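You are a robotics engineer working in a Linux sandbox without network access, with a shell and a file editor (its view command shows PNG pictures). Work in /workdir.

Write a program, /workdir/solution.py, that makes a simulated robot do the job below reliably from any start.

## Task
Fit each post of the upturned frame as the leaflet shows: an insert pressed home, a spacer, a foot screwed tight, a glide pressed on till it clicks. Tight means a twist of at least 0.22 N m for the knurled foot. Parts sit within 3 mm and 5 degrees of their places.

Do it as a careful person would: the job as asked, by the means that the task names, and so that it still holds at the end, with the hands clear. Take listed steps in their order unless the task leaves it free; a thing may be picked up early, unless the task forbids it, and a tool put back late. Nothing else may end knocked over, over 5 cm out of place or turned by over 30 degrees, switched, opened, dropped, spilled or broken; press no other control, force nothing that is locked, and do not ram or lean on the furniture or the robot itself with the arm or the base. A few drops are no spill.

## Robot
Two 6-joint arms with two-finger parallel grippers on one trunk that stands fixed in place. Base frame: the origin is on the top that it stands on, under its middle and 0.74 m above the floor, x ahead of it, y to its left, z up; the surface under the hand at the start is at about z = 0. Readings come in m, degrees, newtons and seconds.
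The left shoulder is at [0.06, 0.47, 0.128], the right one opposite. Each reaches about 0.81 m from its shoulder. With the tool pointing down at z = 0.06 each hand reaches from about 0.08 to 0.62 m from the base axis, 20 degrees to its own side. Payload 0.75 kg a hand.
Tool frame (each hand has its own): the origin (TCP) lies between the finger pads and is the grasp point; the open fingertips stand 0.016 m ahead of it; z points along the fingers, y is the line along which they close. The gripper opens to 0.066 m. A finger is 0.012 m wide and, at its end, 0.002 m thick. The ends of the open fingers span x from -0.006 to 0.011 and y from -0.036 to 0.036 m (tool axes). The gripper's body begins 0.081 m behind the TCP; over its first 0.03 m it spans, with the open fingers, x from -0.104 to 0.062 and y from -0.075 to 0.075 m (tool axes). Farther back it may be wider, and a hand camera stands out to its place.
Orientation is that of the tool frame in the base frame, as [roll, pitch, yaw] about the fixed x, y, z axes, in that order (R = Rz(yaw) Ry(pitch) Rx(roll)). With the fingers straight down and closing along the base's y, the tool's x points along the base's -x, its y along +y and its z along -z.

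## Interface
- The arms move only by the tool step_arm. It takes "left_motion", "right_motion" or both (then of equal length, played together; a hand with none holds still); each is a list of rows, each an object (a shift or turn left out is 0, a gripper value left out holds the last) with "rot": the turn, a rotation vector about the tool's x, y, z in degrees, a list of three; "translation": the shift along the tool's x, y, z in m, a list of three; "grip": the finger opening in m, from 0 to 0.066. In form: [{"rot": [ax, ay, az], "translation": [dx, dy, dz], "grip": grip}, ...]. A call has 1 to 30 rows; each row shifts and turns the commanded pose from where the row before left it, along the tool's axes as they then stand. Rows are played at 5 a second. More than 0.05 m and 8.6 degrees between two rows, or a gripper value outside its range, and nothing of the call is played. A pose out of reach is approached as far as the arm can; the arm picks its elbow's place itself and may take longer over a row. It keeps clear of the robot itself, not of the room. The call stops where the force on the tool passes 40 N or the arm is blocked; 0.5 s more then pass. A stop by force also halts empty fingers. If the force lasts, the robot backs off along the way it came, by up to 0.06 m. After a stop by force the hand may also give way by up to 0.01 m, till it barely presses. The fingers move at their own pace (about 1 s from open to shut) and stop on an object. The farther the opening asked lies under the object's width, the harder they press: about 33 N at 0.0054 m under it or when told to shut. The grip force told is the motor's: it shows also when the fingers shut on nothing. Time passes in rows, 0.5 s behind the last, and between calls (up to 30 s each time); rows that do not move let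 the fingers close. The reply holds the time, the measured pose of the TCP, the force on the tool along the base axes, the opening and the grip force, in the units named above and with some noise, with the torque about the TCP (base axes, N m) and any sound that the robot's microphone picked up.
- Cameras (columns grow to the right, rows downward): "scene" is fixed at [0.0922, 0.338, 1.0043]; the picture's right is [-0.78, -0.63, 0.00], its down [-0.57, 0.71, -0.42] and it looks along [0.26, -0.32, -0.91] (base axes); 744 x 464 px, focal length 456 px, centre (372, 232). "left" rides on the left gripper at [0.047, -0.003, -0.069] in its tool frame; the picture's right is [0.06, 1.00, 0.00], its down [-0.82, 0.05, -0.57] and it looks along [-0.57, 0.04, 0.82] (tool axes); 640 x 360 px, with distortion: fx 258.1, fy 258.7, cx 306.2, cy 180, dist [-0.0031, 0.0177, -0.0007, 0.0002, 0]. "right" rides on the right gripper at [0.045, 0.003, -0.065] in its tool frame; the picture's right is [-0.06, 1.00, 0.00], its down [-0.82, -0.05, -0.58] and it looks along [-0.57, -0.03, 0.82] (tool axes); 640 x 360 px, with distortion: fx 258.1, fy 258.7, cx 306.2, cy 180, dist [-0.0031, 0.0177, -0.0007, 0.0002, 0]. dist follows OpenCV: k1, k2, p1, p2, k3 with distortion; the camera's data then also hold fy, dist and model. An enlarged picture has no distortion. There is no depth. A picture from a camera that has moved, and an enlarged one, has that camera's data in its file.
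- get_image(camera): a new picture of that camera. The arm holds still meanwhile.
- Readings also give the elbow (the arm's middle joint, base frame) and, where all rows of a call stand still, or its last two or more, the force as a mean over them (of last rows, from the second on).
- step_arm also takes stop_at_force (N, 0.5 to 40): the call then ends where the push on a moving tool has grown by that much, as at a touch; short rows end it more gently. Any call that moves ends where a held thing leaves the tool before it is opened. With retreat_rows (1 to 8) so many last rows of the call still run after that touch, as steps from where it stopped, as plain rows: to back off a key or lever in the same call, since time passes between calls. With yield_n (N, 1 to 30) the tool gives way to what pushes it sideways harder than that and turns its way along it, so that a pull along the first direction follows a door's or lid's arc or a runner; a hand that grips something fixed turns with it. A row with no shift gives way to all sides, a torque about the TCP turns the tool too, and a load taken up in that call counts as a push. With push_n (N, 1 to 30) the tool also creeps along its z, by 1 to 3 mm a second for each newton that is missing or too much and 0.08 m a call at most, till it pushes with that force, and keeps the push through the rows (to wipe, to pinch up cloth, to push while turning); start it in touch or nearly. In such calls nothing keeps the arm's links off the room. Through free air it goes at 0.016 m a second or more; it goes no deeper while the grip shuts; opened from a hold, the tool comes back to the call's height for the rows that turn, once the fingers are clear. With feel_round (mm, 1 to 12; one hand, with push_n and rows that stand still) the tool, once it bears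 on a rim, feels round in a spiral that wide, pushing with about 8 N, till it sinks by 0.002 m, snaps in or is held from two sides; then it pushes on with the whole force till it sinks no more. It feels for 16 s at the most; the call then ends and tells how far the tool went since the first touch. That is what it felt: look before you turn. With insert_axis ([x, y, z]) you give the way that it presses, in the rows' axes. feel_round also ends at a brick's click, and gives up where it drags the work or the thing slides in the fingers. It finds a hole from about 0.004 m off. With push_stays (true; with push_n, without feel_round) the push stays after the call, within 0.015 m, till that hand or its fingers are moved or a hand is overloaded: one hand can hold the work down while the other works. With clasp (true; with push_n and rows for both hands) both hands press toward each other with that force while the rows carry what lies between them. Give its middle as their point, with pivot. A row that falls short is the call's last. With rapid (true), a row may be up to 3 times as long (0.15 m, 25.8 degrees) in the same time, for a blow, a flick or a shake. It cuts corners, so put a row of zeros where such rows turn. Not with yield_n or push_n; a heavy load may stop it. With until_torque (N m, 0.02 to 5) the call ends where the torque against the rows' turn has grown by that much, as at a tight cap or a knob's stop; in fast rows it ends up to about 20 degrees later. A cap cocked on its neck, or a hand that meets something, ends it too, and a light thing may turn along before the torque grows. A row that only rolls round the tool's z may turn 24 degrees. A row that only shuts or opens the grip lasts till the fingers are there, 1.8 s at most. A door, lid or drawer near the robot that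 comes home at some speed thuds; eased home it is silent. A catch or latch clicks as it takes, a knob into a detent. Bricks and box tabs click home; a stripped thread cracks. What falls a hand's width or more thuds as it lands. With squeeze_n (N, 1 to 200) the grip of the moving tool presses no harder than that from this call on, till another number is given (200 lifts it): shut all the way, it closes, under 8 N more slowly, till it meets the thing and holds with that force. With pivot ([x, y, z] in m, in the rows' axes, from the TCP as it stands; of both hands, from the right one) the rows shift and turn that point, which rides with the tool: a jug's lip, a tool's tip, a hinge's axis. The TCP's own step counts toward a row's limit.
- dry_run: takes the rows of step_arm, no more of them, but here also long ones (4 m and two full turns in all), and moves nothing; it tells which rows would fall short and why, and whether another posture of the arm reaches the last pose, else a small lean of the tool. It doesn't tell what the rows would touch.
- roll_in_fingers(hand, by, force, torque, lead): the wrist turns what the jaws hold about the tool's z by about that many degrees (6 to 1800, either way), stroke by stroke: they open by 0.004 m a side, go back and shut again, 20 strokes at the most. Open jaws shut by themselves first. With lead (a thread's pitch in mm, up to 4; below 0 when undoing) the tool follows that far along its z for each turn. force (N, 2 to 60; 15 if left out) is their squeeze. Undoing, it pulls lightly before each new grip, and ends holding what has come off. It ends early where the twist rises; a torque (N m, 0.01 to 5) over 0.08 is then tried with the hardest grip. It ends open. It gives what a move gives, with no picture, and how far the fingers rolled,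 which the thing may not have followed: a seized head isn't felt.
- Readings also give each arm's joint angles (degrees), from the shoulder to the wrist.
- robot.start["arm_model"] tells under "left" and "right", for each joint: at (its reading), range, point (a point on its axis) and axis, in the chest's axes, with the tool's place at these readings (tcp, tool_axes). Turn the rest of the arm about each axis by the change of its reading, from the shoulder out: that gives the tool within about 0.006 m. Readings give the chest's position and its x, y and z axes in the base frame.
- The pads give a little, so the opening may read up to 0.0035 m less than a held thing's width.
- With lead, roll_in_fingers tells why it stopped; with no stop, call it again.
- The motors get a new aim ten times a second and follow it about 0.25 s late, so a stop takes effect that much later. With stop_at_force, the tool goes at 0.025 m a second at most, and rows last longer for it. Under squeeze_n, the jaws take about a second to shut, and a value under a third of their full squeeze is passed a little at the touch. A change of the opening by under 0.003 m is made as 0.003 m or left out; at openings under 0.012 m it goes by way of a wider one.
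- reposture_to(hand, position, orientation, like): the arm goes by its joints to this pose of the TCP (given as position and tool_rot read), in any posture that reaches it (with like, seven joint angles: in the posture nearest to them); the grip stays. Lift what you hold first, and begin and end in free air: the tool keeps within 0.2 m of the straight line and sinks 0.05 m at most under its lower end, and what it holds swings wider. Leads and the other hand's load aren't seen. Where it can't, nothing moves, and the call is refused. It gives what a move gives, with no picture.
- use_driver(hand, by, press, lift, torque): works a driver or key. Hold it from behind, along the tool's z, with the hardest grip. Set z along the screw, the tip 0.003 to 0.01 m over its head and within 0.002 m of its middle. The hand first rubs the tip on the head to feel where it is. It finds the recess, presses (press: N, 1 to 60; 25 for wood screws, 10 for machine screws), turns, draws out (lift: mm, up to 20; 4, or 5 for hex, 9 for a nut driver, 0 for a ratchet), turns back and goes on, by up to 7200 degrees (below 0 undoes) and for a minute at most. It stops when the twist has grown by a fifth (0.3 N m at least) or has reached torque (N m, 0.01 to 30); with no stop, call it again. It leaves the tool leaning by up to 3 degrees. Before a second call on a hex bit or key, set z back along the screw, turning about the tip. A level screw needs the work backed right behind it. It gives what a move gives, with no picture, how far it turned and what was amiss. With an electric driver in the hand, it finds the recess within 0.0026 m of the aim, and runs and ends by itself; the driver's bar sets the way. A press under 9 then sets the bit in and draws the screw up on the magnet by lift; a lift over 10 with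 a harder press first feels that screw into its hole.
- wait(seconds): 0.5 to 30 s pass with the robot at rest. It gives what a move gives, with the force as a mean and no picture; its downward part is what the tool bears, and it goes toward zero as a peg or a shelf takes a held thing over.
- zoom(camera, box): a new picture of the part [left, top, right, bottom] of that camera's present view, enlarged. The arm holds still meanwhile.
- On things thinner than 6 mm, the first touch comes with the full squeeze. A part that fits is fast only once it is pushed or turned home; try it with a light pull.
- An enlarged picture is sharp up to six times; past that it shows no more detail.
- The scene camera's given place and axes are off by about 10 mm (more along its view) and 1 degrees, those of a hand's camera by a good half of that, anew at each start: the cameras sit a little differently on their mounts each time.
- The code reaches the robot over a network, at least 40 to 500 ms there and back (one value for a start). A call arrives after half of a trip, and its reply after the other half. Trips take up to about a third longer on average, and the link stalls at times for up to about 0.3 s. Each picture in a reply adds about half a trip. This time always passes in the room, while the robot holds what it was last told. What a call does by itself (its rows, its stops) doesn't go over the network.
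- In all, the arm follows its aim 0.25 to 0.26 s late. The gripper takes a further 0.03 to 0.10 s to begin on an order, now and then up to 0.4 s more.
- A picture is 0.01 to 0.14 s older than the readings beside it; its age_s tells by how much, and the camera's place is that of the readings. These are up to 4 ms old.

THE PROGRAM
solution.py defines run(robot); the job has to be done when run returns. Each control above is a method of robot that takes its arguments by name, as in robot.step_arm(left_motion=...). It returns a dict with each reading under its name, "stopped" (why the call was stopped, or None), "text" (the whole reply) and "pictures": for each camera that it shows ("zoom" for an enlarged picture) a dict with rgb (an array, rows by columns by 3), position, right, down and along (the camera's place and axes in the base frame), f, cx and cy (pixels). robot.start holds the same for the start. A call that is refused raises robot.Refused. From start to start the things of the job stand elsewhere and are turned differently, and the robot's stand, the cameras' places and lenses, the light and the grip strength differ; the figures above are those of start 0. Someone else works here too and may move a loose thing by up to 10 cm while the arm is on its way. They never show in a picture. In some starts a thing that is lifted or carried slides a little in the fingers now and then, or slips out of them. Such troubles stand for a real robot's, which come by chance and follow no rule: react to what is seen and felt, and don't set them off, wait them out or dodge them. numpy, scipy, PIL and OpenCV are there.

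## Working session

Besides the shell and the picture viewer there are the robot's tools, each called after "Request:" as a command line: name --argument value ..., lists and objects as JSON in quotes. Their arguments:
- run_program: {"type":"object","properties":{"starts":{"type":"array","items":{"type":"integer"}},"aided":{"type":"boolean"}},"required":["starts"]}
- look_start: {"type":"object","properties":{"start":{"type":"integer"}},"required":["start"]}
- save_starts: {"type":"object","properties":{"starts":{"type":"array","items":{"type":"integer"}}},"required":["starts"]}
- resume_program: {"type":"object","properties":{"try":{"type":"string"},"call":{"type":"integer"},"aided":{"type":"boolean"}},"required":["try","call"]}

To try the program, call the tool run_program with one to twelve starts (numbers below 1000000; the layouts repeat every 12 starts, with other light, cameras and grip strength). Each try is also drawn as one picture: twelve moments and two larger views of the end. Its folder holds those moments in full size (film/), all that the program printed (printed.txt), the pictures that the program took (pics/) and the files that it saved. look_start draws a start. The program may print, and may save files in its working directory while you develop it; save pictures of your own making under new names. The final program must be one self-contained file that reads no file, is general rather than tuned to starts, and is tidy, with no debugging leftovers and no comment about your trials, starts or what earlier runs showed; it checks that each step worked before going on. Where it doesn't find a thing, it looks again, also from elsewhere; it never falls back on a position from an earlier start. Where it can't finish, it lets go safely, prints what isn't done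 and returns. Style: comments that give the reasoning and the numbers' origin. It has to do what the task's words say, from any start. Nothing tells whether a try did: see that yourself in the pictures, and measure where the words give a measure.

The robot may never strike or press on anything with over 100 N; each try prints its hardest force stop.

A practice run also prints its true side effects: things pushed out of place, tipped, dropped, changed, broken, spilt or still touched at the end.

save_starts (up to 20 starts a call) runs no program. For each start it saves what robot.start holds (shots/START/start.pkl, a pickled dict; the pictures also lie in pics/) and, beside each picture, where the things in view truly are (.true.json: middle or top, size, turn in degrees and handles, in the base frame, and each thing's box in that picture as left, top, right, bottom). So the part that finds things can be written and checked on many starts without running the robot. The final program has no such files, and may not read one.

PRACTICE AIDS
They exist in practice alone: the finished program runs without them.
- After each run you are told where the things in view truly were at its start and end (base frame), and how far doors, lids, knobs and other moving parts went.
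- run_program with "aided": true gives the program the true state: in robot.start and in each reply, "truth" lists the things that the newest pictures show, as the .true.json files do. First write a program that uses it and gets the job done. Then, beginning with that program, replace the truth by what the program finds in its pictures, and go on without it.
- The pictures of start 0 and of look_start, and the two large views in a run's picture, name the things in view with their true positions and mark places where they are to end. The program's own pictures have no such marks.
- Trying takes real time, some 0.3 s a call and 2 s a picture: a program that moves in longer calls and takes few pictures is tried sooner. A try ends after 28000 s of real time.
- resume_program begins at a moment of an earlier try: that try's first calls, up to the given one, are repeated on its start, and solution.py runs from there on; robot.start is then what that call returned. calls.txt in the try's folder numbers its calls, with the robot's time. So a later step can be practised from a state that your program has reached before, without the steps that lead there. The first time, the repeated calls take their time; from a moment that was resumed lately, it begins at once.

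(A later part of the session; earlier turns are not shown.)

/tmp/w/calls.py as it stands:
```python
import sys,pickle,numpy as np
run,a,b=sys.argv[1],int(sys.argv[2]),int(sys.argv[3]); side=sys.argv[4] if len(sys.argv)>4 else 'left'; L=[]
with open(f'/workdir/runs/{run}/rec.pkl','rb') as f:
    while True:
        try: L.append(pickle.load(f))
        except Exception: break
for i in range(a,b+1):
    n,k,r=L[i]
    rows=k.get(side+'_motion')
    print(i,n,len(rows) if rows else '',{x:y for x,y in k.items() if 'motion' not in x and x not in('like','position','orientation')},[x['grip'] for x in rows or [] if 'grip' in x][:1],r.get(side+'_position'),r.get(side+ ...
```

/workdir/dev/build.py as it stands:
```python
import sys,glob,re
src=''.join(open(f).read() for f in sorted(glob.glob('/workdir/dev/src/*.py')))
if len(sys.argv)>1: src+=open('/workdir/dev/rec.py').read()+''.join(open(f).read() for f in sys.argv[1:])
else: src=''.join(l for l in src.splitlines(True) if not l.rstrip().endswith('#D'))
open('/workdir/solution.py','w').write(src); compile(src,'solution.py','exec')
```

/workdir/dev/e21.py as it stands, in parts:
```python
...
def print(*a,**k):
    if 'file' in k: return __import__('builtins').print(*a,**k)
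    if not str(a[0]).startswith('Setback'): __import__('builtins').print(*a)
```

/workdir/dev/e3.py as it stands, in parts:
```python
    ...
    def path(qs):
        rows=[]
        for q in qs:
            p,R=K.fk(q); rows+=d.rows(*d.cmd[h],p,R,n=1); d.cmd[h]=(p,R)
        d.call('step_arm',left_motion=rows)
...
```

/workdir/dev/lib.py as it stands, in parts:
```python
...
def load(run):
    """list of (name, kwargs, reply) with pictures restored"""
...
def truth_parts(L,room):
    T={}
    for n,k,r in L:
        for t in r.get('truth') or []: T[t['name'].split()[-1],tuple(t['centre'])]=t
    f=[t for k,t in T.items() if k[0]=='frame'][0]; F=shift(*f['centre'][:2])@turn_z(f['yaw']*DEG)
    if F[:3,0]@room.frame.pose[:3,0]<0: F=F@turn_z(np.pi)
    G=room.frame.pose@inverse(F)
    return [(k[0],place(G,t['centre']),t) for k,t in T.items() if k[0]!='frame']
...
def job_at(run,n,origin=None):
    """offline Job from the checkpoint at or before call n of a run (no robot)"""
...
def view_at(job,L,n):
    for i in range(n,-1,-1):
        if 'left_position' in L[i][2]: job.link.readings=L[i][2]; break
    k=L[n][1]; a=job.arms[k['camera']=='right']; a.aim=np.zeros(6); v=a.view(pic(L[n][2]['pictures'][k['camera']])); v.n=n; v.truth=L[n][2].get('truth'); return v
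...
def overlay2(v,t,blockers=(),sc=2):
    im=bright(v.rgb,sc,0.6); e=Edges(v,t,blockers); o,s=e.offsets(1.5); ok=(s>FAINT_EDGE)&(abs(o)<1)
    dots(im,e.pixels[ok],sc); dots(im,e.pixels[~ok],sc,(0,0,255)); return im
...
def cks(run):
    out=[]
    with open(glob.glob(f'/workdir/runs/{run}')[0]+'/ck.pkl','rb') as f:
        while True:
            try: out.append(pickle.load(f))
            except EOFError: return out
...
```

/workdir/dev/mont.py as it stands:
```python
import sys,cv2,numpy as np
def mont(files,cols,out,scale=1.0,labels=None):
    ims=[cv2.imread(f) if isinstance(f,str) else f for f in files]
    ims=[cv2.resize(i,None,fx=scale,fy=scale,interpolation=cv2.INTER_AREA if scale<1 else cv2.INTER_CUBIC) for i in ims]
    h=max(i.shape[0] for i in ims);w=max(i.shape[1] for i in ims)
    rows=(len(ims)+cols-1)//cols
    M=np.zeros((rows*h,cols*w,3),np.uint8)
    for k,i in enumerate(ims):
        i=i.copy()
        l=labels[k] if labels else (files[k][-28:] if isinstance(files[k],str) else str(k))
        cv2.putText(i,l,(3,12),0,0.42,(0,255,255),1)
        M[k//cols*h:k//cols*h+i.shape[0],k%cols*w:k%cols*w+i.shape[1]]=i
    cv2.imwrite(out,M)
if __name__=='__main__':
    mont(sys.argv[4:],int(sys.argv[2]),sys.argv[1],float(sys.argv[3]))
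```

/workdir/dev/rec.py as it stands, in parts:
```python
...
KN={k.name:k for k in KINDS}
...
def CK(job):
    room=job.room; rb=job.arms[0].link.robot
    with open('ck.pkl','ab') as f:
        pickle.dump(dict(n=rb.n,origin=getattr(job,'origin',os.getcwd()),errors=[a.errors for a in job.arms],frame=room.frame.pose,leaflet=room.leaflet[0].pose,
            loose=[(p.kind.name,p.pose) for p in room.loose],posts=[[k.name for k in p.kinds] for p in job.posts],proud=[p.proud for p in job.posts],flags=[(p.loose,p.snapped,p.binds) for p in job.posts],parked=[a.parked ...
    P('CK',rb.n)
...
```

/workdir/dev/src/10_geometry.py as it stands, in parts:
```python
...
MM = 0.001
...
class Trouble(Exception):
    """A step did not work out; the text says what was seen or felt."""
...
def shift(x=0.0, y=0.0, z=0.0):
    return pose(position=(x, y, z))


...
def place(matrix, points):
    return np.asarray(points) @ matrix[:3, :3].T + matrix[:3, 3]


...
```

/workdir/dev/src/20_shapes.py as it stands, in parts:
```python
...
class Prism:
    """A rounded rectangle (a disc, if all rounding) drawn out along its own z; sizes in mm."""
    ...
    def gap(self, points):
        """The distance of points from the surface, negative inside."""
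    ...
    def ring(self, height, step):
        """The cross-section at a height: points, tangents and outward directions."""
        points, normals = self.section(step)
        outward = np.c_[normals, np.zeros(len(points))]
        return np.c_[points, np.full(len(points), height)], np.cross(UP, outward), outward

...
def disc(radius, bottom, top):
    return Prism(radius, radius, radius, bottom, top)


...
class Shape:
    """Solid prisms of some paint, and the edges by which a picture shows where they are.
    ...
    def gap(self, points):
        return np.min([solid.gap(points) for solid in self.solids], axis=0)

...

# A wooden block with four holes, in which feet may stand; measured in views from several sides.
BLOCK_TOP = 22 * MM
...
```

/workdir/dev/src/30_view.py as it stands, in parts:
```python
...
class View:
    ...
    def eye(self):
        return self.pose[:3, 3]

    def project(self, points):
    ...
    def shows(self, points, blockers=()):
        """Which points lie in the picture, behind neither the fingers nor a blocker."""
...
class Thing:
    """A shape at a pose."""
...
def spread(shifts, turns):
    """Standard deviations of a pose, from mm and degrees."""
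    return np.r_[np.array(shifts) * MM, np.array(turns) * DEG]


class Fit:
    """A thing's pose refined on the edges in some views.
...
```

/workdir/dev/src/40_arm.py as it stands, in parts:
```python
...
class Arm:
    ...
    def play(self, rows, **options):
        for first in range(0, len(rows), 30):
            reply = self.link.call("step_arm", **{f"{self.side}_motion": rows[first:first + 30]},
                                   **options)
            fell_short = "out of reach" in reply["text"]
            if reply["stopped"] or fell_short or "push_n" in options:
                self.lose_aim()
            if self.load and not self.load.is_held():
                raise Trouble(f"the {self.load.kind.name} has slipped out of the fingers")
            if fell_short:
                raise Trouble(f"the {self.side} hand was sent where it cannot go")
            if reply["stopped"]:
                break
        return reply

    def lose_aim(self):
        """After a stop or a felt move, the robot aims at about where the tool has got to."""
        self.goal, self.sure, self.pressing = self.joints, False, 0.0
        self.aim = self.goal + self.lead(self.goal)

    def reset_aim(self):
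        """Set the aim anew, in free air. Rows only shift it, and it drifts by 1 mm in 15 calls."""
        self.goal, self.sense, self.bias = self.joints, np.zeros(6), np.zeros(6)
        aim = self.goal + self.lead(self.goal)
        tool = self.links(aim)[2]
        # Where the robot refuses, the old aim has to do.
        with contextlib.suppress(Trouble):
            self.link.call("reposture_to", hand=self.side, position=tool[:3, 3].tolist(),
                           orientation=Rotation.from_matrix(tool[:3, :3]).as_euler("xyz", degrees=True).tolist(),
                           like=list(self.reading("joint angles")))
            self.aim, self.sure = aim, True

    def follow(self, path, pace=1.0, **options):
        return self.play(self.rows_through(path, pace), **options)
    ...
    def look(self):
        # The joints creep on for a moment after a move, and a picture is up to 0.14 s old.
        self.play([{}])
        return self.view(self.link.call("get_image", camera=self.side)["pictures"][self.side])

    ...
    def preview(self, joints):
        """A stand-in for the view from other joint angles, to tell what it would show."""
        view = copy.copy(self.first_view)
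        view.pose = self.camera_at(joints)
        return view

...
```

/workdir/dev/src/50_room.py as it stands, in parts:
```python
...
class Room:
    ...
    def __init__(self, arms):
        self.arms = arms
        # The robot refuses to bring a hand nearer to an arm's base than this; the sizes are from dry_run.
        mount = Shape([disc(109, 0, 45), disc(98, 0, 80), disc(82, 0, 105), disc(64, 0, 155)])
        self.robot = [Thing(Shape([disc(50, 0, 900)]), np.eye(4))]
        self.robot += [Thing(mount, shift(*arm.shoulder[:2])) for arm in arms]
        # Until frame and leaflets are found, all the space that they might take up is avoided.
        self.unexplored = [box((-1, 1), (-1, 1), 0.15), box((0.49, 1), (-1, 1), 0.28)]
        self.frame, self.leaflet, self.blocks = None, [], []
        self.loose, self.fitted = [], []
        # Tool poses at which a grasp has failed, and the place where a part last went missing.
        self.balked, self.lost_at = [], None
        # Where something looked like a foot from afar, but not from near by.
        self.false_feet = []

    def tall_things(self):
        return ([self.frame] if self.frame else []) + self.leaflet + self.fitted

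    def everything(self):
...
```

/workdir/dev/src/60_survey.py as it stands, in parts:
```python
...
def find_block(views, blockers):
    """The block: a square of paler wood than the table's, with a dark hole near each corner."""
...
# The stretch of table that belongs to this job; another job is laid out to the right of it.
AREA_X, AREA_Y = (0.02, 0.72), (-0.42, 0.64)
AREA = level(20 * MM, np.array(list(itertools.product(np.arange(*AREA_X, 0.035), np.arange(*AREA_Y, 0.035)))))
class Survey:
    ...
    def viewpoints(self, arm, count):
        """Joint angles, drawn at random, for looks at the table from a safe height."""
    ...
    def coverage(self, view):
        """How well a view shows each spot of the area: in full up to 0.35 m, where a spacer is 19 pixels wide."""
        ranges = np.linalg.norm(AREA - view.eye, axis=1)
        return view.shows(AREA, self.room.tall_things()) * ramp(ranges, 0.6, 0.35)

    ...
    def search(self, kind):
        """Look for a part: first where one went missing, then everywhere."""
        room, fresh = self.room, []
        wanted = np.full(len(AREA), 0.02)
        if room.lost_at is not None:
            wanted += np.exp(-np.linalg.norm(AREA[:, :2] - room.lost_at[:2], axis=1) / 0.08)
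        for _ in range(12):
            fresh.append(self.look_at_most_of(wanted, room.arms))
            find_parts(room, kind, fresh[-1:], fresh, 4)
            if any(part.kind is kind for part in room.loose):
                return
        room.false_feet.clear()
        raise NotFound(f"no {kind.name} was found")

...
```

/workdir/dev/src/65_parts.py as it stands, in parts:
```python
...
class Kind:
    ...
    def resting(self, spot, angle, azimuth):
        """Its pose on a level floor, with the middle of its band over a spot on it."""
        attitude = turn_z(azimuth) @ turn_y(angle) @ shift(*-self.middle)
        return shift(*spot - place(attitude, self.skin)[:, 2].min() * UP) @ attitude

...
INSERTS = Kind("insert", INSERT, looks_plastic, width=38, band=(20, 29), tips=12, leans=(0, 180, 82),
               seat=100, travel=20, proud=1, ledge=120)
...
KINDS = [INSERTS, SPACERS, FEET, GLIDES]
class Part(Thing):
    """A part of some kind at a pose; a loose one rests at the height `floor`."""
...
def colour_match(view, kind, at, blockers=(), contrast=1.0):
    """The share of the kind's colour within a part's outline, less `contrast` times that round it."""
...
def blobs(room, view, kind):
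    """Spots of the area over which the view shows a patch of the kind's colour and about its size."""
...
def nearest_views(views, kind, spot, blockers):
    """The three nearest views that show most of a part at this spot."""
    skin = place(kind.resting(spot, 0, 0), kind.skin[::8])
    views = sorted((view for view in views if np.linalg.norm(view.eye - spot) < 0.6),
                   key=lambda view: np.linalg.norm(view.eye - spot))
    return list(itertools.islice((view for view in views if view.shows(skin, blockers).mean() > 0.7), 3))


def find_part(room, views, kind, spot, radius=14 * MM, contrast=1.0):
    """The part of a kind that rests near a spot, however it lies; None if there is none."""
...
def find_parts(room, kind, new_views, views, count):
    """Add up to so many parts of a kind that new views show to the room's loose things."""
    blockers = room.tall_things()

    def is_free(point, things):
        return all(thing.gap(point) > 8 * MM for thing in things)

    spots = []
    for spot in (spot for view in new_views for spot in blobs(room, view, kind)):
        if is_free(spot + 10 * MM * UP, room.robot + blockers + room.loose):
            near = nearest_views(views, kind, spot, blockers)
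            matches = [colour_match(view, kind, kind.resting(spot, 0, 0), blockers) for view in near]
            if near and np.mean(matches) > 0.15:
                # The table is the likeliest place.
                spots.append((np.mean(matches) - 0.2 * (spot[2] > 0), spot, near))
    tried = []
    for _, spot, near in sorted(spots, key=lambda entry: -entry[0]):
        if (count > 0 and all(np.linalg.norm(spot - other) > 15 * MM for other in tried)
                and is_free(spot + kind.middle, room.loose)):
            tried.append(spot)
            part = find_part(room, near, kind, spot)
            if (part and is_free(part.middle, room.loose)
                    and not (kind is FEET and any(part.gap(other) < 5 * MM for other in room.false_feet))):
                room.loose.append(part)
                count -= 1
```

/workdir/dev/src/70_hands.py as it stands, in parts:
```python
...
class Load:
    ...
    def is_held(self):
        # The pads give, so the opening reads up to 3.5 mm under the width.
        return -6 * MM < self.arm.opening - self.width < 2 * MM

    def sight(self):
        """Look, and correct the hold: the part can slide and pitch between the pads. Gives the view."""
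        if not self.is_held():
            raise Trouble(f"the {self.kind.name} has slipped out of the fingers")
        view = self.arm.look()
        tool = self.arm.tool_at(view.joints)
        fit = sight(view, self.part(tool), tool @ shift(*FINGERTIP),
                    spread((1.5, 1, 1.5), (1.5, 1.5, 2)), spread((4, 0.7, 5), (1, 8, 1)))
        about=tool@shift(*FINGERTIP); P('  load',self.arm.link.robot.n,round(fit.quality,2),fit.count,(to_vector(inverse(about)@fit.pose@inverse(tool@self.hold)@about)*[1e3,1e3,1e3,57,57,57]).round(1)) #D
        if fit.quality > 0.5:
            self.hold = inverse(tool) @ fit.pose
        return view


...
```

View /workdir/runs/025_start19/film.png

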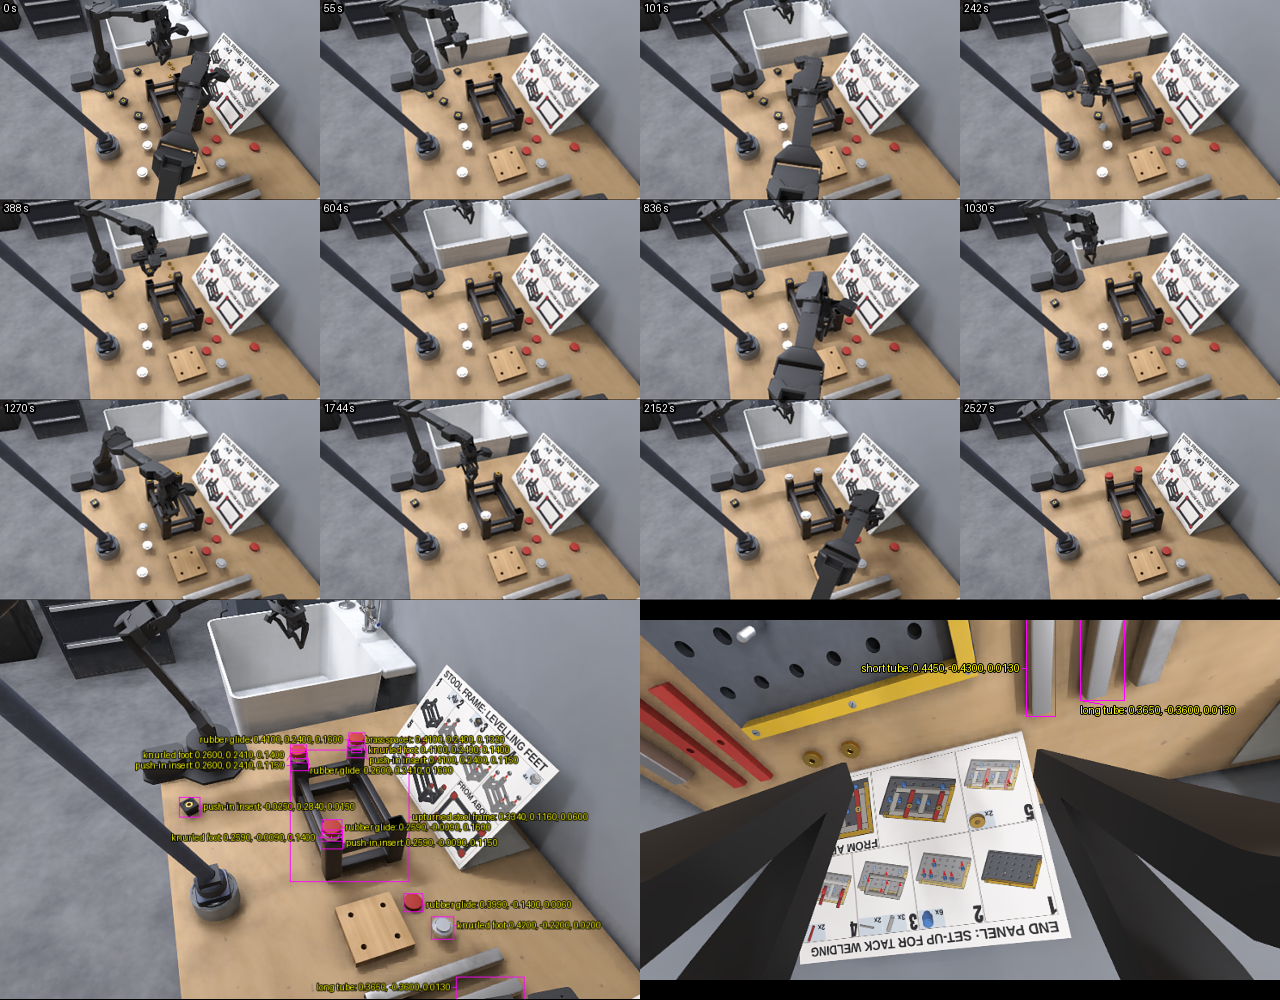

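```bash
cd /workdir/runs; python /tmp/w/calls.py 025_start23 447 455 right; python /tmp/w/calls.py 025_start23 481 489;  python /tmp/w/calls.py 025_start23 511 519; python /tmp/w/calls.py 025_start23 562 570; python /tmp/w/calls.py 025_start23 612 618; grep -n "!" 025_start23/out.txt | grep -v -E "snap|click|torque" | cut -c1-150
```

```text
447 get_image  {'camera': 'right'} [] None None None  
448 step_arm 4 {} [] [0.174, -0.2759, 0.0341] [0.9, 0.0, 0.5] 0.0484  
449 step_arm 14 {'stop_at_force': 25} [] [0.1743, -0.2753, 0.0188] [-0.7, 0.4, 1.1] 0.0484  
450 step_arm 1 {'squeeze_n': 200} [0.0] [0.1744, -0.2751, 0.0186] [-0.1, 0.4, 6.5] 0.0245  
451 step_arm 2 {} [] [0.1749, -0.2756, 0.0336] [0.2, -0.5, -2.3] 0.0245  
452 step_arm 3 {} [] [0.1712, -0.2803, 0.0758] [-0.8, -0.4, -1.6] 0.0251  
453 reposture_to  {'hand': 'right'} [] [0.1716, -0.2794, 0.0765] [0.4, 1.3, -0.5] 0.0 stopped (right hand): the held thing left the tool; the commanded pose 
454 step_arm 19 {} [] [0.3298, -0.0153, 0.2047] [-2.2, -4.8, -1.7] 0.0  
455 step_arm 1 {} [0.03] [0.3303, -0.0154, 0.2047] [-1.7, -3.6, -2.5] 0.0301  
481 get_image  {'camera': 'left'} [] None None None  
482 step_arm 4 {} [] [0.3755, 0.3349, 0.0334] [0.9, 0.8, 1.3] 0.0484  
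483 step_arm 14 {'stop_at_force': 25} [] [0.3758, 0.336, 0.019] [-0.2, 0.9, 1.0] 0.0484  
484 step_arm 1 {'squeeze_n': 200} [0.0] [0.3752, 0.3363, 0.0183] [-0.4, 0.2, 4.1] 0.0245  
485 step_arm 2 {} [] [0.3745, 0.3357, 0.0315] [0.2, -0.6, -2.1] 0.0245  
486 step_arm 3 {} [] [0.3706, 0.337, 0.0734] [0.5, 0.7, -2.0] 0.0245  
487 reposture_to  {'hand': 'left'} [] [0.3706, 0.3367, 0.0744] [-0.5, -0.2, -0.4] 0.0245  
488 step_arm 15 {} [] [0.3098, 0.2095, 0.2171] [0.2, -1.0, -1.1] 0.0 stopped in row 12 (left hand): the held thing left the tool; the comma thud
489 step_arm 1 {} [0.03] [0.3098, 0.2096, 0.2173] [0.5, 0.1, -0.4] 0.0301  
511 get_image  {'camera': 'left'} [] None None None  
512 step_arm 4 {} [] [0.1962, 0.3514, 0.0332] [-1.1, -0.6, 1.3] 0.048  
513 step_arm 14 {'stop_at_force': 25} [] [0.1956, 0.35, 0.0177] [0.9, -0.2, 1.9] 0.048  
514 step_arm 1 {'squeeze_n': 200} [0.0] [0.1951, 0.3505, 0.0178] [0.6, 0.6, 4.4] 0.0245  
515 step_arm 2 {} [] [0.1956, 0.3507, 0.0338] [0.7, 0.8, -2.2] 0.0245  
516 step_arm 3 {} [] [0.1949, 0.3541, 0.0741] [-0.3, -1.2, -1.7] 0.0245  
517 reposture_to  {'hand': 'left'} [] [0.1955, 0.3533, 0.0748] [0.4, -1.0, 0.0] 0.0245  
518 step_arm 11 {} [] [0.2612, 0.2643, 0.1523] [-1.5, 1.9, -0.1] 0.0 stopped in row 7 (left hand): the held thing left the tool; the comman thud
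519 step_arm 1 {} [0.03] [0.2617, 0.2636, 0.1527] [0.6, 0.0, -0.6] 0.0301  
562 get_image  {'camera': 'left'} [] None None None  
563 step_arm 4 {} [] [0.3456, 0.1966, 0.0262] [4.2, -3.9, -0.8] 0.048  
564 step_arm 14 {'stop_at_force': 25} [] [0.3463, 0.1975, 0.015] [-1.4, 1.8, 1.2] 0.048  
565 step_arm 15 {'stop_at_force': 25} [] [0.3496, 0.1944, 0.0162] [0.1, -0.3, 0.5] 0.048  
566 step_arm 15 {'stop_at_force': 25} [] [0.3468, 0.1941, 0.0165] [2.0, 0.1, 1.6] 0.048  
567 step_arm 1 {'squeeze_n': 200} [0.0] [0.3464, 0.1944, 0.016] [0.8, 0.2, 3.1] 0.0251  
568 step_arm 2 {} [] [0.3464, 0.1939, 0.0261] [-0.5, -0.1, -2.0] 0.0251  
569 step_arm 3 {} [] [0.3839, 0.1799, 0.0582] [-2.1, 2.1, 1.1] 0.0 stopped in row 3 (left hand): the held thing left the tool; the comman 
570 step_arm 1 {} [0.03] [0.3843, 0.1796, 0.0578] [-0.7, -0.1, 0.2] 0.0301  
612 get_image  {'camera': 'left'} [] None None None  
613 step_arm 4 {} [] [0.2346, 0.2901, 0.0341] [-0.6, -1.0, 1.4] 0.048  
614 step_arm 14 {'stop_at_force': 25} [] [0.2342, 0.2897, 0.0184] [0.0, -0.6, 1.3] 0.048  
615 step_arm 1 {'squeeze_n': 200} [0.0] [0.2337, 0.2908, 0.0171] [0.1, -0.7, 6.5] 0.0248  
616 step_arm 2 {} [] [0.2349, 0.2906, 0.032] [0.7, 0.7, -2.0] 0.0248  
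617 step_arm 3 {} [] [0.2354, 0.2857, 0.0751] [1.2, 0.6, -1.0] 0.0183  
618 step_arm 1 {} [0.03] [0.2356, 0.285, 0.0761] [0.0, -0.1, -1.7] 0.0301  
135:    ! 453 None stopped (right hand): the held thing left the tool; the commanded pose is now the measured one
147:    ! 488 thud stopped in row 12 (left hand): the held thing left the tool; the commanded pose is now the measured one
159:    ! 518 thud stopped in row 7 (left hand): the held thing left the tool; the commanded pose is now the measured one
178:    ! 569 None stopped in row 3 (left hand): the held thing left the tool; the commanded pose is now the measured one
312:    ! 935 None stopped in row 3 (left hand): the held thing left the tool; the commanded pose is now the measured one
```

```bash
cd /workdir/dev; cat > /tmp/w/h5.py <<'E'
exec(open('/workdir/dev/lib.py').read())
run='025_start19'; L=load(run); job=job_at(run,248); room=job.room
spot=np.array([.051,.325,.0]); ims=[]
for n in range(0,552):
    if L[n][0]=='get_image':
        v=view_at(job,L,n)
        if v.shows((spot+[0,0,.029])[None])[0] and np.linalg.norm(v.eye-spot)<.6:
            u=v.project(spot+[0,0,.02]).astype(int); b=[s for s in blobs(room,v,INSERTS) if np.linalg.norm(s-spot)<.03]
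            print(n,v.arm.side,round(np.linalg.norm(v.eye-spot),2),u,len(b),round(float(colour_match(v,INSERTS,INSERTS.resting(spot,0,0))),2),bool(find_part(room,[v],INSERTS,spot)))
            pad=cv2.copyMakeBorder(v.rgb[:,:,::-1],100,100,100,100,0); im=pad[u[1]:u[1]+200,u[0]:u[0]+200].copy(); cv2.putText(im,str(n),(5,20),0,.7,(0,255,255),2); ims.append(im)
while len(ims)%6: ims.append(ims[0]*0)
cv2.imwrite('/tmp/w/a.png',np.vstack([np.hstack(ims[i:i+6]) for i in range(0,len(ims),6)]))
E
python /tmp/w/h5.py
```

```text
14 left 0.52 [222 322] 0 0.25 False
23 left 0.47 [492  94] 0 0.15 False
58 right 0.58 [536  76] 0 0.04 False
62 right 0.57 [418 211] 0 -0.08 False
182 left 0.43 [487 125] 0 0.22 False
186 left 0.51 [397 231] 0 0.05 False
256 left 0.36 [130  21] 0 0.62 False
290 left 0.47 [509 113] 0 0.17 False
307 left 0.38 [366 150] 1 0.54 True
442 left 0.59 [269 292] 1 0.34 False
465 right 0.51 [268 300] 0 0.16 False
544 left 0.47 [223 249] 1 0.42 True
551 left 0.18 [308 106] 1 0.55 True
```

View /tmp/w/a.png

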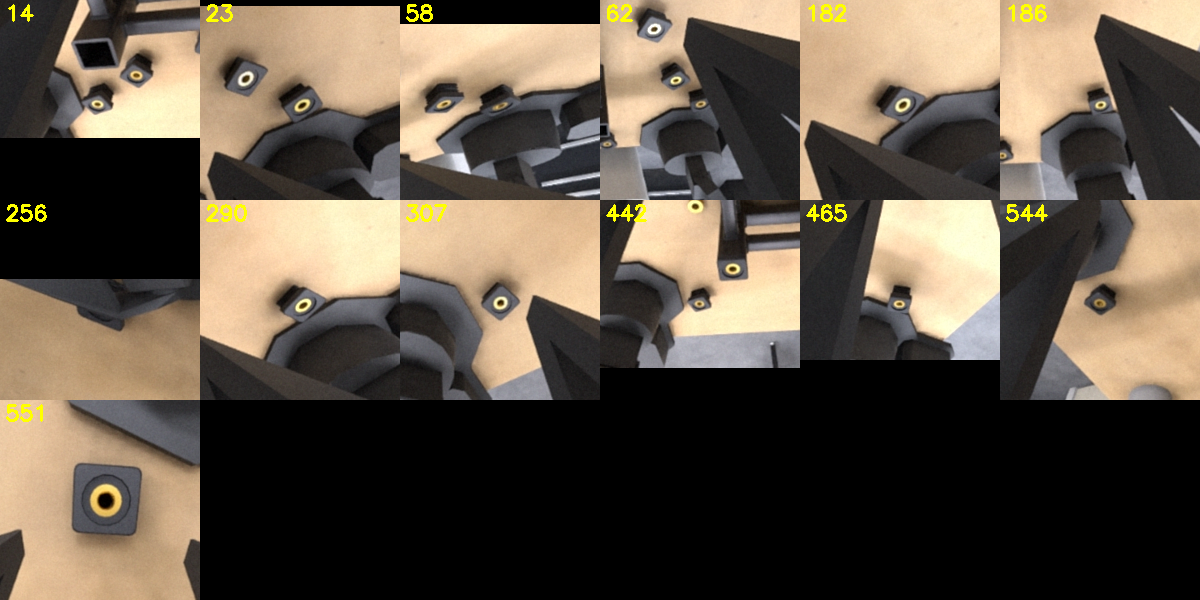

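```bash
cd /workdir/dev; grep -n "def overlay2" -A12 lib.py; cat > /tmp/w/h6.py <<'E'
exec(open('/workdir/dev/lib.py').read())
run='025_start19'; L=load(run); job=job_at(run,248); room=job.room; ims=[]
S=Shape([disc(104,0,12),disc(66,0,90),Prism(50,35,5,0,50,shift(-.12))],'black')
c=np.array([.06,.47,0])
for n in (23,58,62,186,290,307,442,465,544):
    v=view_at(job,L,n); sc=2; im=cv2.resize(v.rgb[:,:,::-1],None,fx=sc,fy=sc,interpolation=cv2.INTER_CUBIC); im=(255*(im/255.)**.6).astype(np.uint8)
    for s in S.solids:
        for e in s.ends:
            for u in v.project(place(shift(*c)@s.at,s.ring(e,.004)[0])): cv2.circle(im,tuple(((u+.5)*sc).astype(int)),1,(0,255,0) if e else (0,0,255),-1)
    u=(v.project(c)*sc).astype(int); pad=cv2.copyMakeBorder(im,600,600,600,600,0); im=pad[u[1]+400:u[1]+800,u[0]+400:u[0]+800].copy(); cv2.putText(im,str(n),(5,20),0,.7,(0,255,255),2); ims.append(im)
cv2.imwrite('/tmp/w/a.png',np.vstack([np.hstack(ims[i:i+3]) for i in range(0,len(ims),3)]))
print(job.arms[0].shoulder,job.arms[0].errors[6:9])
E
python /tmp/w/h6.py
```

```text
115:def overlay2(v,t,blockers=(),sc=2):
116-    im=bright(v.rgb,sc,0.6); e=Edges(v,t,blockers); o,s=e.offsets(1.5); ok=(s>FAINT_EDGE)&(abs(o)<1)
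117-    dots(im,e.pixels[ok],sc); dots(im,e.pixels[~ok],sc,(0,0,255)); return im
118-def rp(r,side): return pose(Rotation.from_euler('xyz',r[side+'_tool_rot'],degrees=True).as_matrix(),r[side+'_position'])
119-def commands(L,side):
120-    """integrated commanded pose per call"""
121-    C=None; out={}
122-    for i,(n,k,r) in enumerate(L):
123-        if n=='reposture_to' and k['hand']==side and 'refused' not in r: C=pose(Rotation.from_euler('xyz',k['orientation'],degrees=True).as_matrix(),k['position'])
124-        if side+'_motion' in k and C is not None and 'refused' not in r:
125-            for x in k[side+'_motion']: C=C@from_vector(np.r_[x.get('translation',[0,0,0]),np.array(x.get('rot',[0,0,0]))*DEG])
126-            if r['stopped']: C=rp(r,side)
127-        if C is not None and (side+'_motion' in k or k.get('hand')==side) and 'refused' not in r: out[i]=C
[0.0601 0.4701 0.128 ] [ 0.     -0.      0.0001]
```

View /tmp/w/a.png

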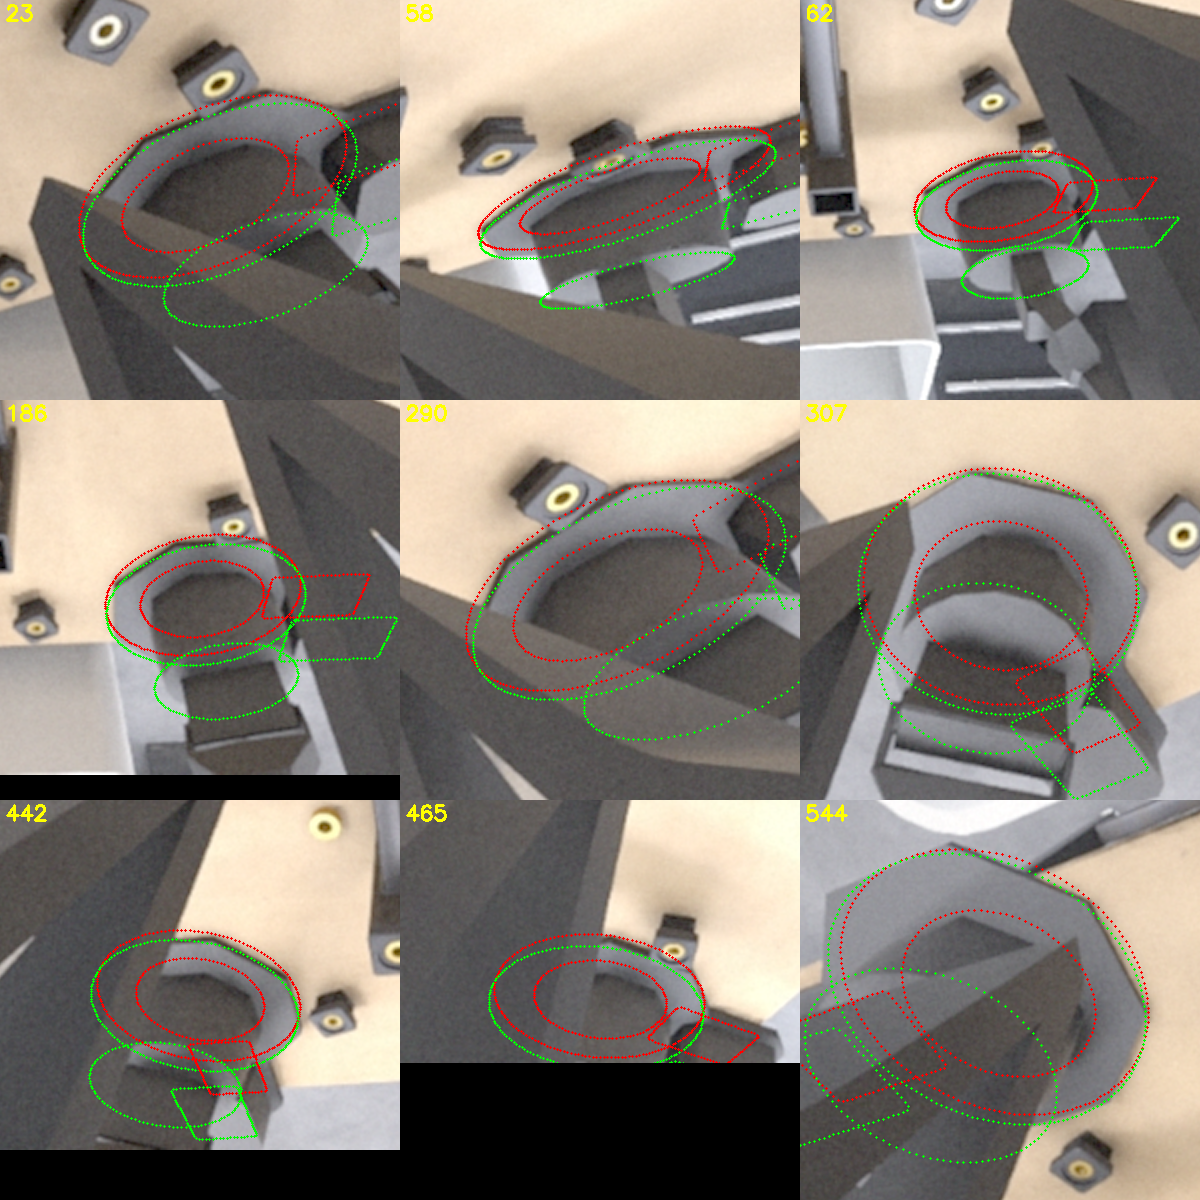

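```bash
cd /workdir/dev; cat > /tmp/w/p9.py <<'E'
import sys; sys.path.insert(0,'/workdir/dev'); from ed import *
sub('20_shapes','''# A wooden block with four holes''','''# The robot's pole and an arm's base (plate, drum, shoulder and motor box), as the cameras see them.
POLE = Shape([disc(50, 0, 50), disc(22, 0, 900)])
ARM_BASE = Shape([disc(105, 0, 8), disc(68, 0, 90), disc(50, 0, 150), Prism(65, 55, 5, 0, 60, shift(-135 * MM))])

# A wooden block with four holes''')
sub('50_room','''        # Until frame and leaflets are found''','''        self.bases = [Thing(POLE, np.eye(4))] + [Thing(ARM_BASE, shift(*arm.shoulder[:2])) for arm in arms]
        # Until frame and leaflets are found''')
sub('50_room','''        return ([self.frame] if self.frame else []) + self.leaflet + self.fitted
''','''        """What can hide a part in a picture."""
        return ([self.frame] if self.frame else []) + self.leaflet + self.fitted + self.bases
''')
sub('65_parts','room.robot + blockers + room.loose','blockers + room.loose')
sub('60_survey','''AREA_X, AREA_Y = (0.02, 0.72), (-0.42, 0.64)''','''AREA_X, AREA_Y = (-0.09, 0.74), (-0.42, 0.66)''')
sub('60_survey','''        for _ in range(12):
            fresh.append''','''        for _ in range(16):
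            fresh.append''')
sub('40_arm','''            if self.load and not self.load.is_held():
                raise Trouble(f"the {self.load.kind.name} has slipped out of the fingers")
            if fell_short:''','''            self.check_load()
            if fell_short:''')
sub('40_arm','''    def lose_aim(self):''','''    def check_load(self):
        if self.load and not self.load.is_held():
            raise Trouble(f"the {self.load.kind.name} has slipped out of the fingers")

    def lose_aim(self):''')
sub('40_arm','''            self.aim, self.sure = aim, True
''','''            self.aim, self.sure = aim, True
        self.check_load()
''')
sub('70_hands','''        if not self.is_held():
            raise Trouble(f"the {self.kind.name} has slipped out of the fingers")
        view = self.arm.look()
''','''        view = self.arm.look()
''')
E
python /tmp/w/p9.py; python build.py e0.py; sed -i 's/colour_match(v,INSERTS,INSERTS.resting(spot,0,0))/colour_match(v,INSERTS,INSERTS.resting(spot,0,0),room.tall_things())/' /tmp/w/h5.py; python /tmp/w/h5.py; grep -n "def job_at" -A22 lib.py; grep -n "def truth_parts" -A14 lib.py
```

```text
14 left 0.52 [222 322] 1 0.28 False
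23 left 0.47 [492  94] 1 0.42 True
58 right 0.58 [536  76] 0 0.46 False
62 right 0.57 [418 211] 0 0.31 False
182 left 0.43 [487 125] 1 0.47 True
186 left 0.51 [397 231] 1 0.42 True
256 left 0.36 [130  21] 1 0.74 True
290 left 0.47 [509 113] 1 0.44 True
307 left 0.38 [366 150] 1 0.54 True
442 left 0.59 [269 292] 1 0.34 False
465 right 0.51 [268 300] 1 0.41 True
544 left 0.47 [223 249] 1 0.43 True
551 left 0.18 [308 106] 1 0.55 True
72:def job_at(run,n,origin=None):
73-    """offline Job from the checkpoint at or before call n of a run (no robot)"""
74-    run=glob.glob(f'/workdir/runs/{run}')[0]; ck=None
75-    with open(run+'/ck.pkl','rb') as f:
76-        while True:
77-            try: c=pickle.load(f)
78-            except EOFError: break
79-            if c['n']<=n: ck=c
80-    o=ck['origin'].split('/')[-1]; L=load(o); job=Job(FakeRobot(L)); room=job.room; link=job.link; link.robot.n=n
81-    for a,e,pk in zip(job.arms,ck['errors'],ck['parked']): a.errors=e; a.calibrated=True; a.register(a.first_view); a.parked=pk
82-    for i,(nm,k,r) in enumerate(L[:52]):
83-        if 'left_position' in r: link.readings=r
84-        if nm=='get_image':
85-            a=job.arms[k['camera']=='right']; a.aim=np.zeros(6); job.survey.views.append(a.view(pic(r['pictures'][k['camera']])))
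86-    M=[]
87-    with open(run+'/rec.pkl','rb') as f:
88-        while True:
89-            try: M.append(pickle.load(f))
90-            except EOFError: break
91-    n0=0 if run.endswith(o) else int(open(run+'/calls.txt').read().strip().split('\n')[-1].split()[0])-len(M)+1
92-    for i,(nm,k,r) in enumerate(M):
93-        if n0+i<=n and 'left_position' in r: link.readings=r
94-    for a in job.arms: a.aim=np.zeros(6); a.lose_aim()
42:def truth_parts(L,room):
43-    T={}
44-    for n,k,r in L:
45-        for t in r.get('truth') or []: T[t['name'].split()[-1],tuple(t['centre'])]=t
46-    f=[t for k,t in T.items() if k[0]=='frame'][0]; F=shift(*f['centre'][:2])@turn_z(f['yaw']*DEG)
47-    if F[:3,0]@room.frame.pose[:3,0]<0: F=F@turn_z(np.pi)
48-    G=room.frame.pose@inverse(F)
49-    return [(k[0],place(G,t['centre']),t) for k,t in T.items() if k[0]!='frame']
50-def P(*a): print(*a)
51-def replay2(run,origin):
52-    """views of a resumed run: room, {call: view}, list"""
53-    room,_,L0=replay(origin,sel=[]); link=room.arms[0].link
54-    run=glob.glob(f'/workdir/runs/{run}')[0]; L=[]
55-    with open(run+'/rec.pkl','rb') as f:
56-        while True:
```

```bash
cd /workdir/dev; export OMP_NUM_THREADS=1; cat > /tmp/w/h7.py <<'E'
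import sys
exec(open('/workdir/dev/lib.py').read())
import time
for run in sys.argv[1:]:
    L=load(run); CK=cks(run); job=job_at(run,CK[0]['n']); room=job.room; room.loose=[]; t0=time.time()
    views=[view_at(job,L,n) for n in range(1,CK[0]['n']+1) if L[n][0]=='get_image']; job.survey.views=views
    b=find_block(views,room.tall_things()); room.blocks=[b] if b else []
    for kind in KINDS: find_parts(room,kind,views,views,4)
    T=truth_parts(L[:CK[0]['n']+1],room); s=''
    for p in room.loose:
        d=min([np.linalg.norm((p.middle-c)[:2]) for k,c,t in T if k==p.kind.name],default=1)
        s+=p.kind.name[0] if d<.012 else f'[{p.kind.name}?{(p.middle*1e3).round()}]'
    miss=[(k,(c*1e3).round().tolist()) for k,c,t in T if k in KN and not any(p.kind.name==k and np.linalg.norm((p.middle-c)[:2])<.012 for p in room.loose)]
    # coverage of a blind search
    sv=job.survey; wanted=np.full(len(AREA),.02); best=np.zeros(len(AREA)); cnt=np.zeros(len(AREA))
    for i in range(16):
        opts=[(a,j) for a in room.arms for j in sv.viewpoints(a,60)]
        a,j=max(opts,key=lambda o:wanted@sv.coverage(o[0].preview(o[1]))); c=sv.coverage(a.preview(j)); wanted*=1-.8*c; best=np.maximum(best,c); cnt+=c>.5
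    free=np.min([t.gap(AREA) for t in room.tall_things()],axis=0)>.025
    print(run,bool(b),s,miss,round(time.time()-t0),'uncovered',(AREA[free&(cnt==0),:2]*100).round().astype(int).tolist(),'once',(free&(cnt==1)).sum(),free.sum(),flush=True)
E
grep -c "KN" lib.py; sed -i 's/if k in KN and/if k in ("insert","spacer","foot","glide") and/' /tmp/w/h7.py; python /tmp/w/h7.py 024_start{12,14,15,17,18,28} > /tmp/w/o1.txt 2>&1 & python /tmp/w/h7.py 025_start{13,19,20,21,22,23} > /tmp/w/o2.txt 2>&1; wait; cat /tmp/w/o1.txt /tmp/w/o2.txt | sed 's/, /,/g' | cut -c1-700
```

```text
8
024_start12 False iiissssffffg[glide?[ 532. -258.    5.]]gg [('insert',[46.0,233.0,15.0])] 34 uncovered [[-9,-14],[-9,-4],[-9,0],[-9,3],[-9,21],[-9,56],[-9,59],[-9,63],[47,7],[47,10],[51,10],[68,-42],[72,-42],[72,-38],[72,52]] once 56 538
024_start14 True iiissssffffgggg [('insert',[203.0,297.0,15.0])] 26 uncovered [[-9,-14],[-9,0],[-9,3],[-9,56],[-9,59],[-9,63],[-5,56],[-5,59],[54,63]] once 68 542
024_start15 True iiiissssffffgggg [] 29 uncovered [[-9,-11],[-9,-7],[-9,-4],[-9,0],[-9,3],[-9,28],[-9,56],[-9,59],[-9,63],[-5,56],[-5,59],[-5,63],[-2,63],[2,63],[30,-42],[30,14],[44,-42],[47,-42]] once 78 537
024_start17 True iiiissssfff[foot?[ 218. -144.   49.]]gggg [('foot',[329.0,-100.0,20.0])] 25 uncovered [[-9,0],[-9,3],[-9,7],[-9,10],[-9,14],[-9,17],[-9,21],[-9,24],[-9,28],[-9,38],[-5,14],[-5,17],[-5,21],[37,7],[37,10],[37,14]] once 85 528
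024_start18 True iiiissssffffgggg [] 22 uncovered [[-9,0],[72,-25],[72,52]] once 88 530
024_start28 True iiiissssffffgggg [] 24 uncovered [[-9,-11],[-9,-7],[-9,-4],[-9,0],[-9,3],[47,-42],[51,-42],[72,-7],[72,-4]] once 49 526
025_start13 True iiissssffffgggg [('insert',[380.0,497.0,15.0])] 29 uncovered [[-9,0],[72,-42]] once 81 538
025_start19 True iissssffffgggg [('insert',[53.0,327.0,15.0]),('insert',[240.0,465.0,15.0])] 28 uncovered [[-9,-14],[-9,0],[-9,3],[-9,24]] once 71 536
025_start20 True iiissssffffgggg [('insert',[198.0,375.0,15.0])] 26 uncovered [[-9,-14],[-9,56],[47,24],[51,-42],[51,63]] once 96 534
025_start21 True iissssffff[glide?[ 509. -149.    5.]]ggg [('insert',[281.0,519.0,15.0]),('insert',[481.0,300.0,15.0])] 26 uncovered [[-9,-4],[-9,0],[-9,3],[-9,7],[-9,10],[-9,56],[-9,59],[-9,63],[-5,7],[72,52]] once 117 544
025_start22 True iiiissssffff[glide?[ 438. -154.    6.]]ggg [] 25 uncovered [[-9,-14],[-9,-4],[-9,21],[-9,24],[-9,28],[33,24],[65,63],[68,59],[68,63],[72,-38],[72,56],[72,59],[72,63]] once 75 537
025_start23 True iiissssffffgggg [('insert',[329.0,454.0,15.0])] 26 uncovered [[-9,-4],[-9,0],[-9,3],[-9,21],[-9,24],[-9,28],[-9,63],[23,14],[72,-35]] once 80 540
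```

```bash
cd /workdir/dev; export OMP_NUM_THREADS=1; grep -h survey ../runs/025*/out.txt; cat > /tmp/w/h8.py <<'E'
exec(open('/workdir/dev/lib.py').read())
ims=[]
for run,c in (('024_start14',(203,297)),('025_start13',(380,497)),('025_start19',(53,327)),('025_start19',(240,465)),('025_start20',(198,375)),('025_start21',(281,519)),('025_start21',(481,300)),('025_start23',(329,454))):
    L=load(run); CK=cks(run); job=job_at(run,CK[0]['n']); room=job.room; room.loose=[]; B=room.tall_things()
    views=[view_at(job,L,n) for n in range(1,CK[0]['n']+1) if L[n][0]=='get_image']; spot=np.array([*c,0])*MM
    bl=[(v.n,((s-spot)*1e3).round()[:2].tolist()) for v in views for s in blobs(room,v,INSERTS) if np.linalg.norm(s-spot)<.03]
    near=nearest_views(views,INSERTS,spot,B); p=find_part(room,near,INSERTS,spot) if near else None
    fit=Fit(near,Part(INSERTS,INSERTS.resting(spot,0,np.radians([t for k,cc,t in truth_parts(L[:60],room) if k=='insert' and np.linalg.norm(cc[:2]-spot[:2])<.01][0]['yaw']))),spread((5,5,1),(1,1,10)),shift(*spot),B) if near else None
    print(run,c,bl,[(v.n,round(np.linalg.norm(v.eye-spot),2),round(float(colour_match(v,INSERTS,fit.pose,B)),2)) for v in near],fit and round(fit.quality,2),p and round(p.score,2))
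    for v in (near+[None]*3)[:3]:
        if v is None: ims.append(np.zeros((180,180,3),np.uint8)); continue
        u=(v.project(spot+[0,0,.02])*3).astype(int); im=overlay2(v,Part(INSERTS,fit.pose),B,3); pad=cv2.copyMakeBorder(im,90,90,90,90,0); ims.append(pad[u[1]:u[1]+180,u[0]:u[0]+180])
cv2.imwrite('/tmp/w/a.png',np.vstack([np.hstack(ims[i:i+6]) for i in range(0,len(ims),6)]))
E
python /tmp/w/h8.py | sed 's/np.float..//g'
```

```text
126 survey 28 iiissssffffgggg
88 survey 20 iissssffffgggg
82 survey 19 iiissssffffgggg
94 survey 22 iissssffffgggg
90 survey 21 iiiissssffffgggg
96 survey 23 iiissssffffgggg
024_start14 (203, 297) [(9, [1.0, 0.0]), (13, [-1.0, -0.0]), (35, [-11.0, -4.0]), (38, [11.0, 7.0]), (44, [8.0, 7.0]), (53, [-3.0, -2.0])] [(53, (0.43), 0.42), (13, (0.46), 0.48), (35, (0.58), 0.17)] 0.82 None
025_start13 (380, 497) [] [(10, (0.43), 0.34), (32, (0.45), 0.05), (18, (0.45), 0.19)] 0.7 None
025_start19 (53, 327) [(14, [-1.0, 2.0]), (23, [-4.0, -3.0]), (70, [17.0, -19.0])] [(23, (0.47), 0.52), (14, (0.52), 0.33), (58, (0.58), 0.53)] 0.67 None
025_start19 (240, 465) [(23, [-1.0, -2.0]), (36, [-3.0, -2.0])] [(36, (0.48), 0.47), (54, (0.54), 0.25), (23, (0.55), 0.18)] 0.8 None
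025_start20 (198, 375) [(52, [-3.0, 3.0]), (56, [12.0, 1.0]), (72, [-3.0, 1.0])] [(72, (0.58), 0.28)] 0.81 None
025_start21 (281, 519) [(18, [-2.0, -5.0]), (26, [8.0, -12.0]), (42, [3.0, -2.0])] [(18, (0.59), 0.15), (64, (0.59), 0.0)] 0.8 None
025_start21 (481, 300) [(52, [-11.0, -8.0]), (76, [-6.0, -10.0]), (94, [-10.0, 13.0])] [(94, (0.36), 0.62), (22, (0.44), 0.63), (52, (0.54), 0.28)] 0.85 1.38Traceback (most recent call last):
  File "/tmp/w/h8.py", line 6, in <module>
    bl=[(v.n,((s-spot)*1e3).round()[:2].tolist()) for v in views for s in blobs(room,v,INSERTS) if np.linalg.norm(s-spot)<.03]
                                                                          ~~~~~^^^^^^^^^^^^^^^^
  File "/workdir/dev/src/65_parts.py", line 143, in blobs
    yield from (spot for spot in spots[keep] if not floor or any(thing.gap(spot) < 8 * MM for thing in bearers))
  File "/workdir/dev/src/65_parts.py", line 143, in <genexpr>
    yield from (spot for spot in spots[keep] if not floor or any(thing.gap(spot) < 8 * MM for thing in bearers))
                                                             ~~~^^^^^^^^^^^^^^^^^^^^^^^^^^^^^^^^^^^^^^^^^^^^^^^
  File "/workdir/dev/src/65_parts.py", line 143, in <genexpr>
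    yield from (spot for spot in spots[keep] if not floor or any(thing.gap(spot) < 8 * MM for thing in bearers))
                                                                 ^^^^^^^^^
AttributeError: 'NoneType' object has no attribute 'gap'
```

```bash
cd /workdir/dev; grep -n "blocks" rec.py lib.py | cut -c1-220; python build.py e0.py
```

```text
rec.py:64:    room.frame=Thing(FRAME,ck['frame']); job.survey.mark_leaflet(Thing(LEAFLET,ck['leaflet'])); room.blocks=[find_block(job.survey.views,room.tall_things())]
lib.py:95:    room.frame=Thing(FRAME,ck['frame']); job.survey.mark_leaflet(Thing(LEAFLET,ck['leaflet'])); room.blocks=[find_block(job.survey.views,room.tall_things())]
```

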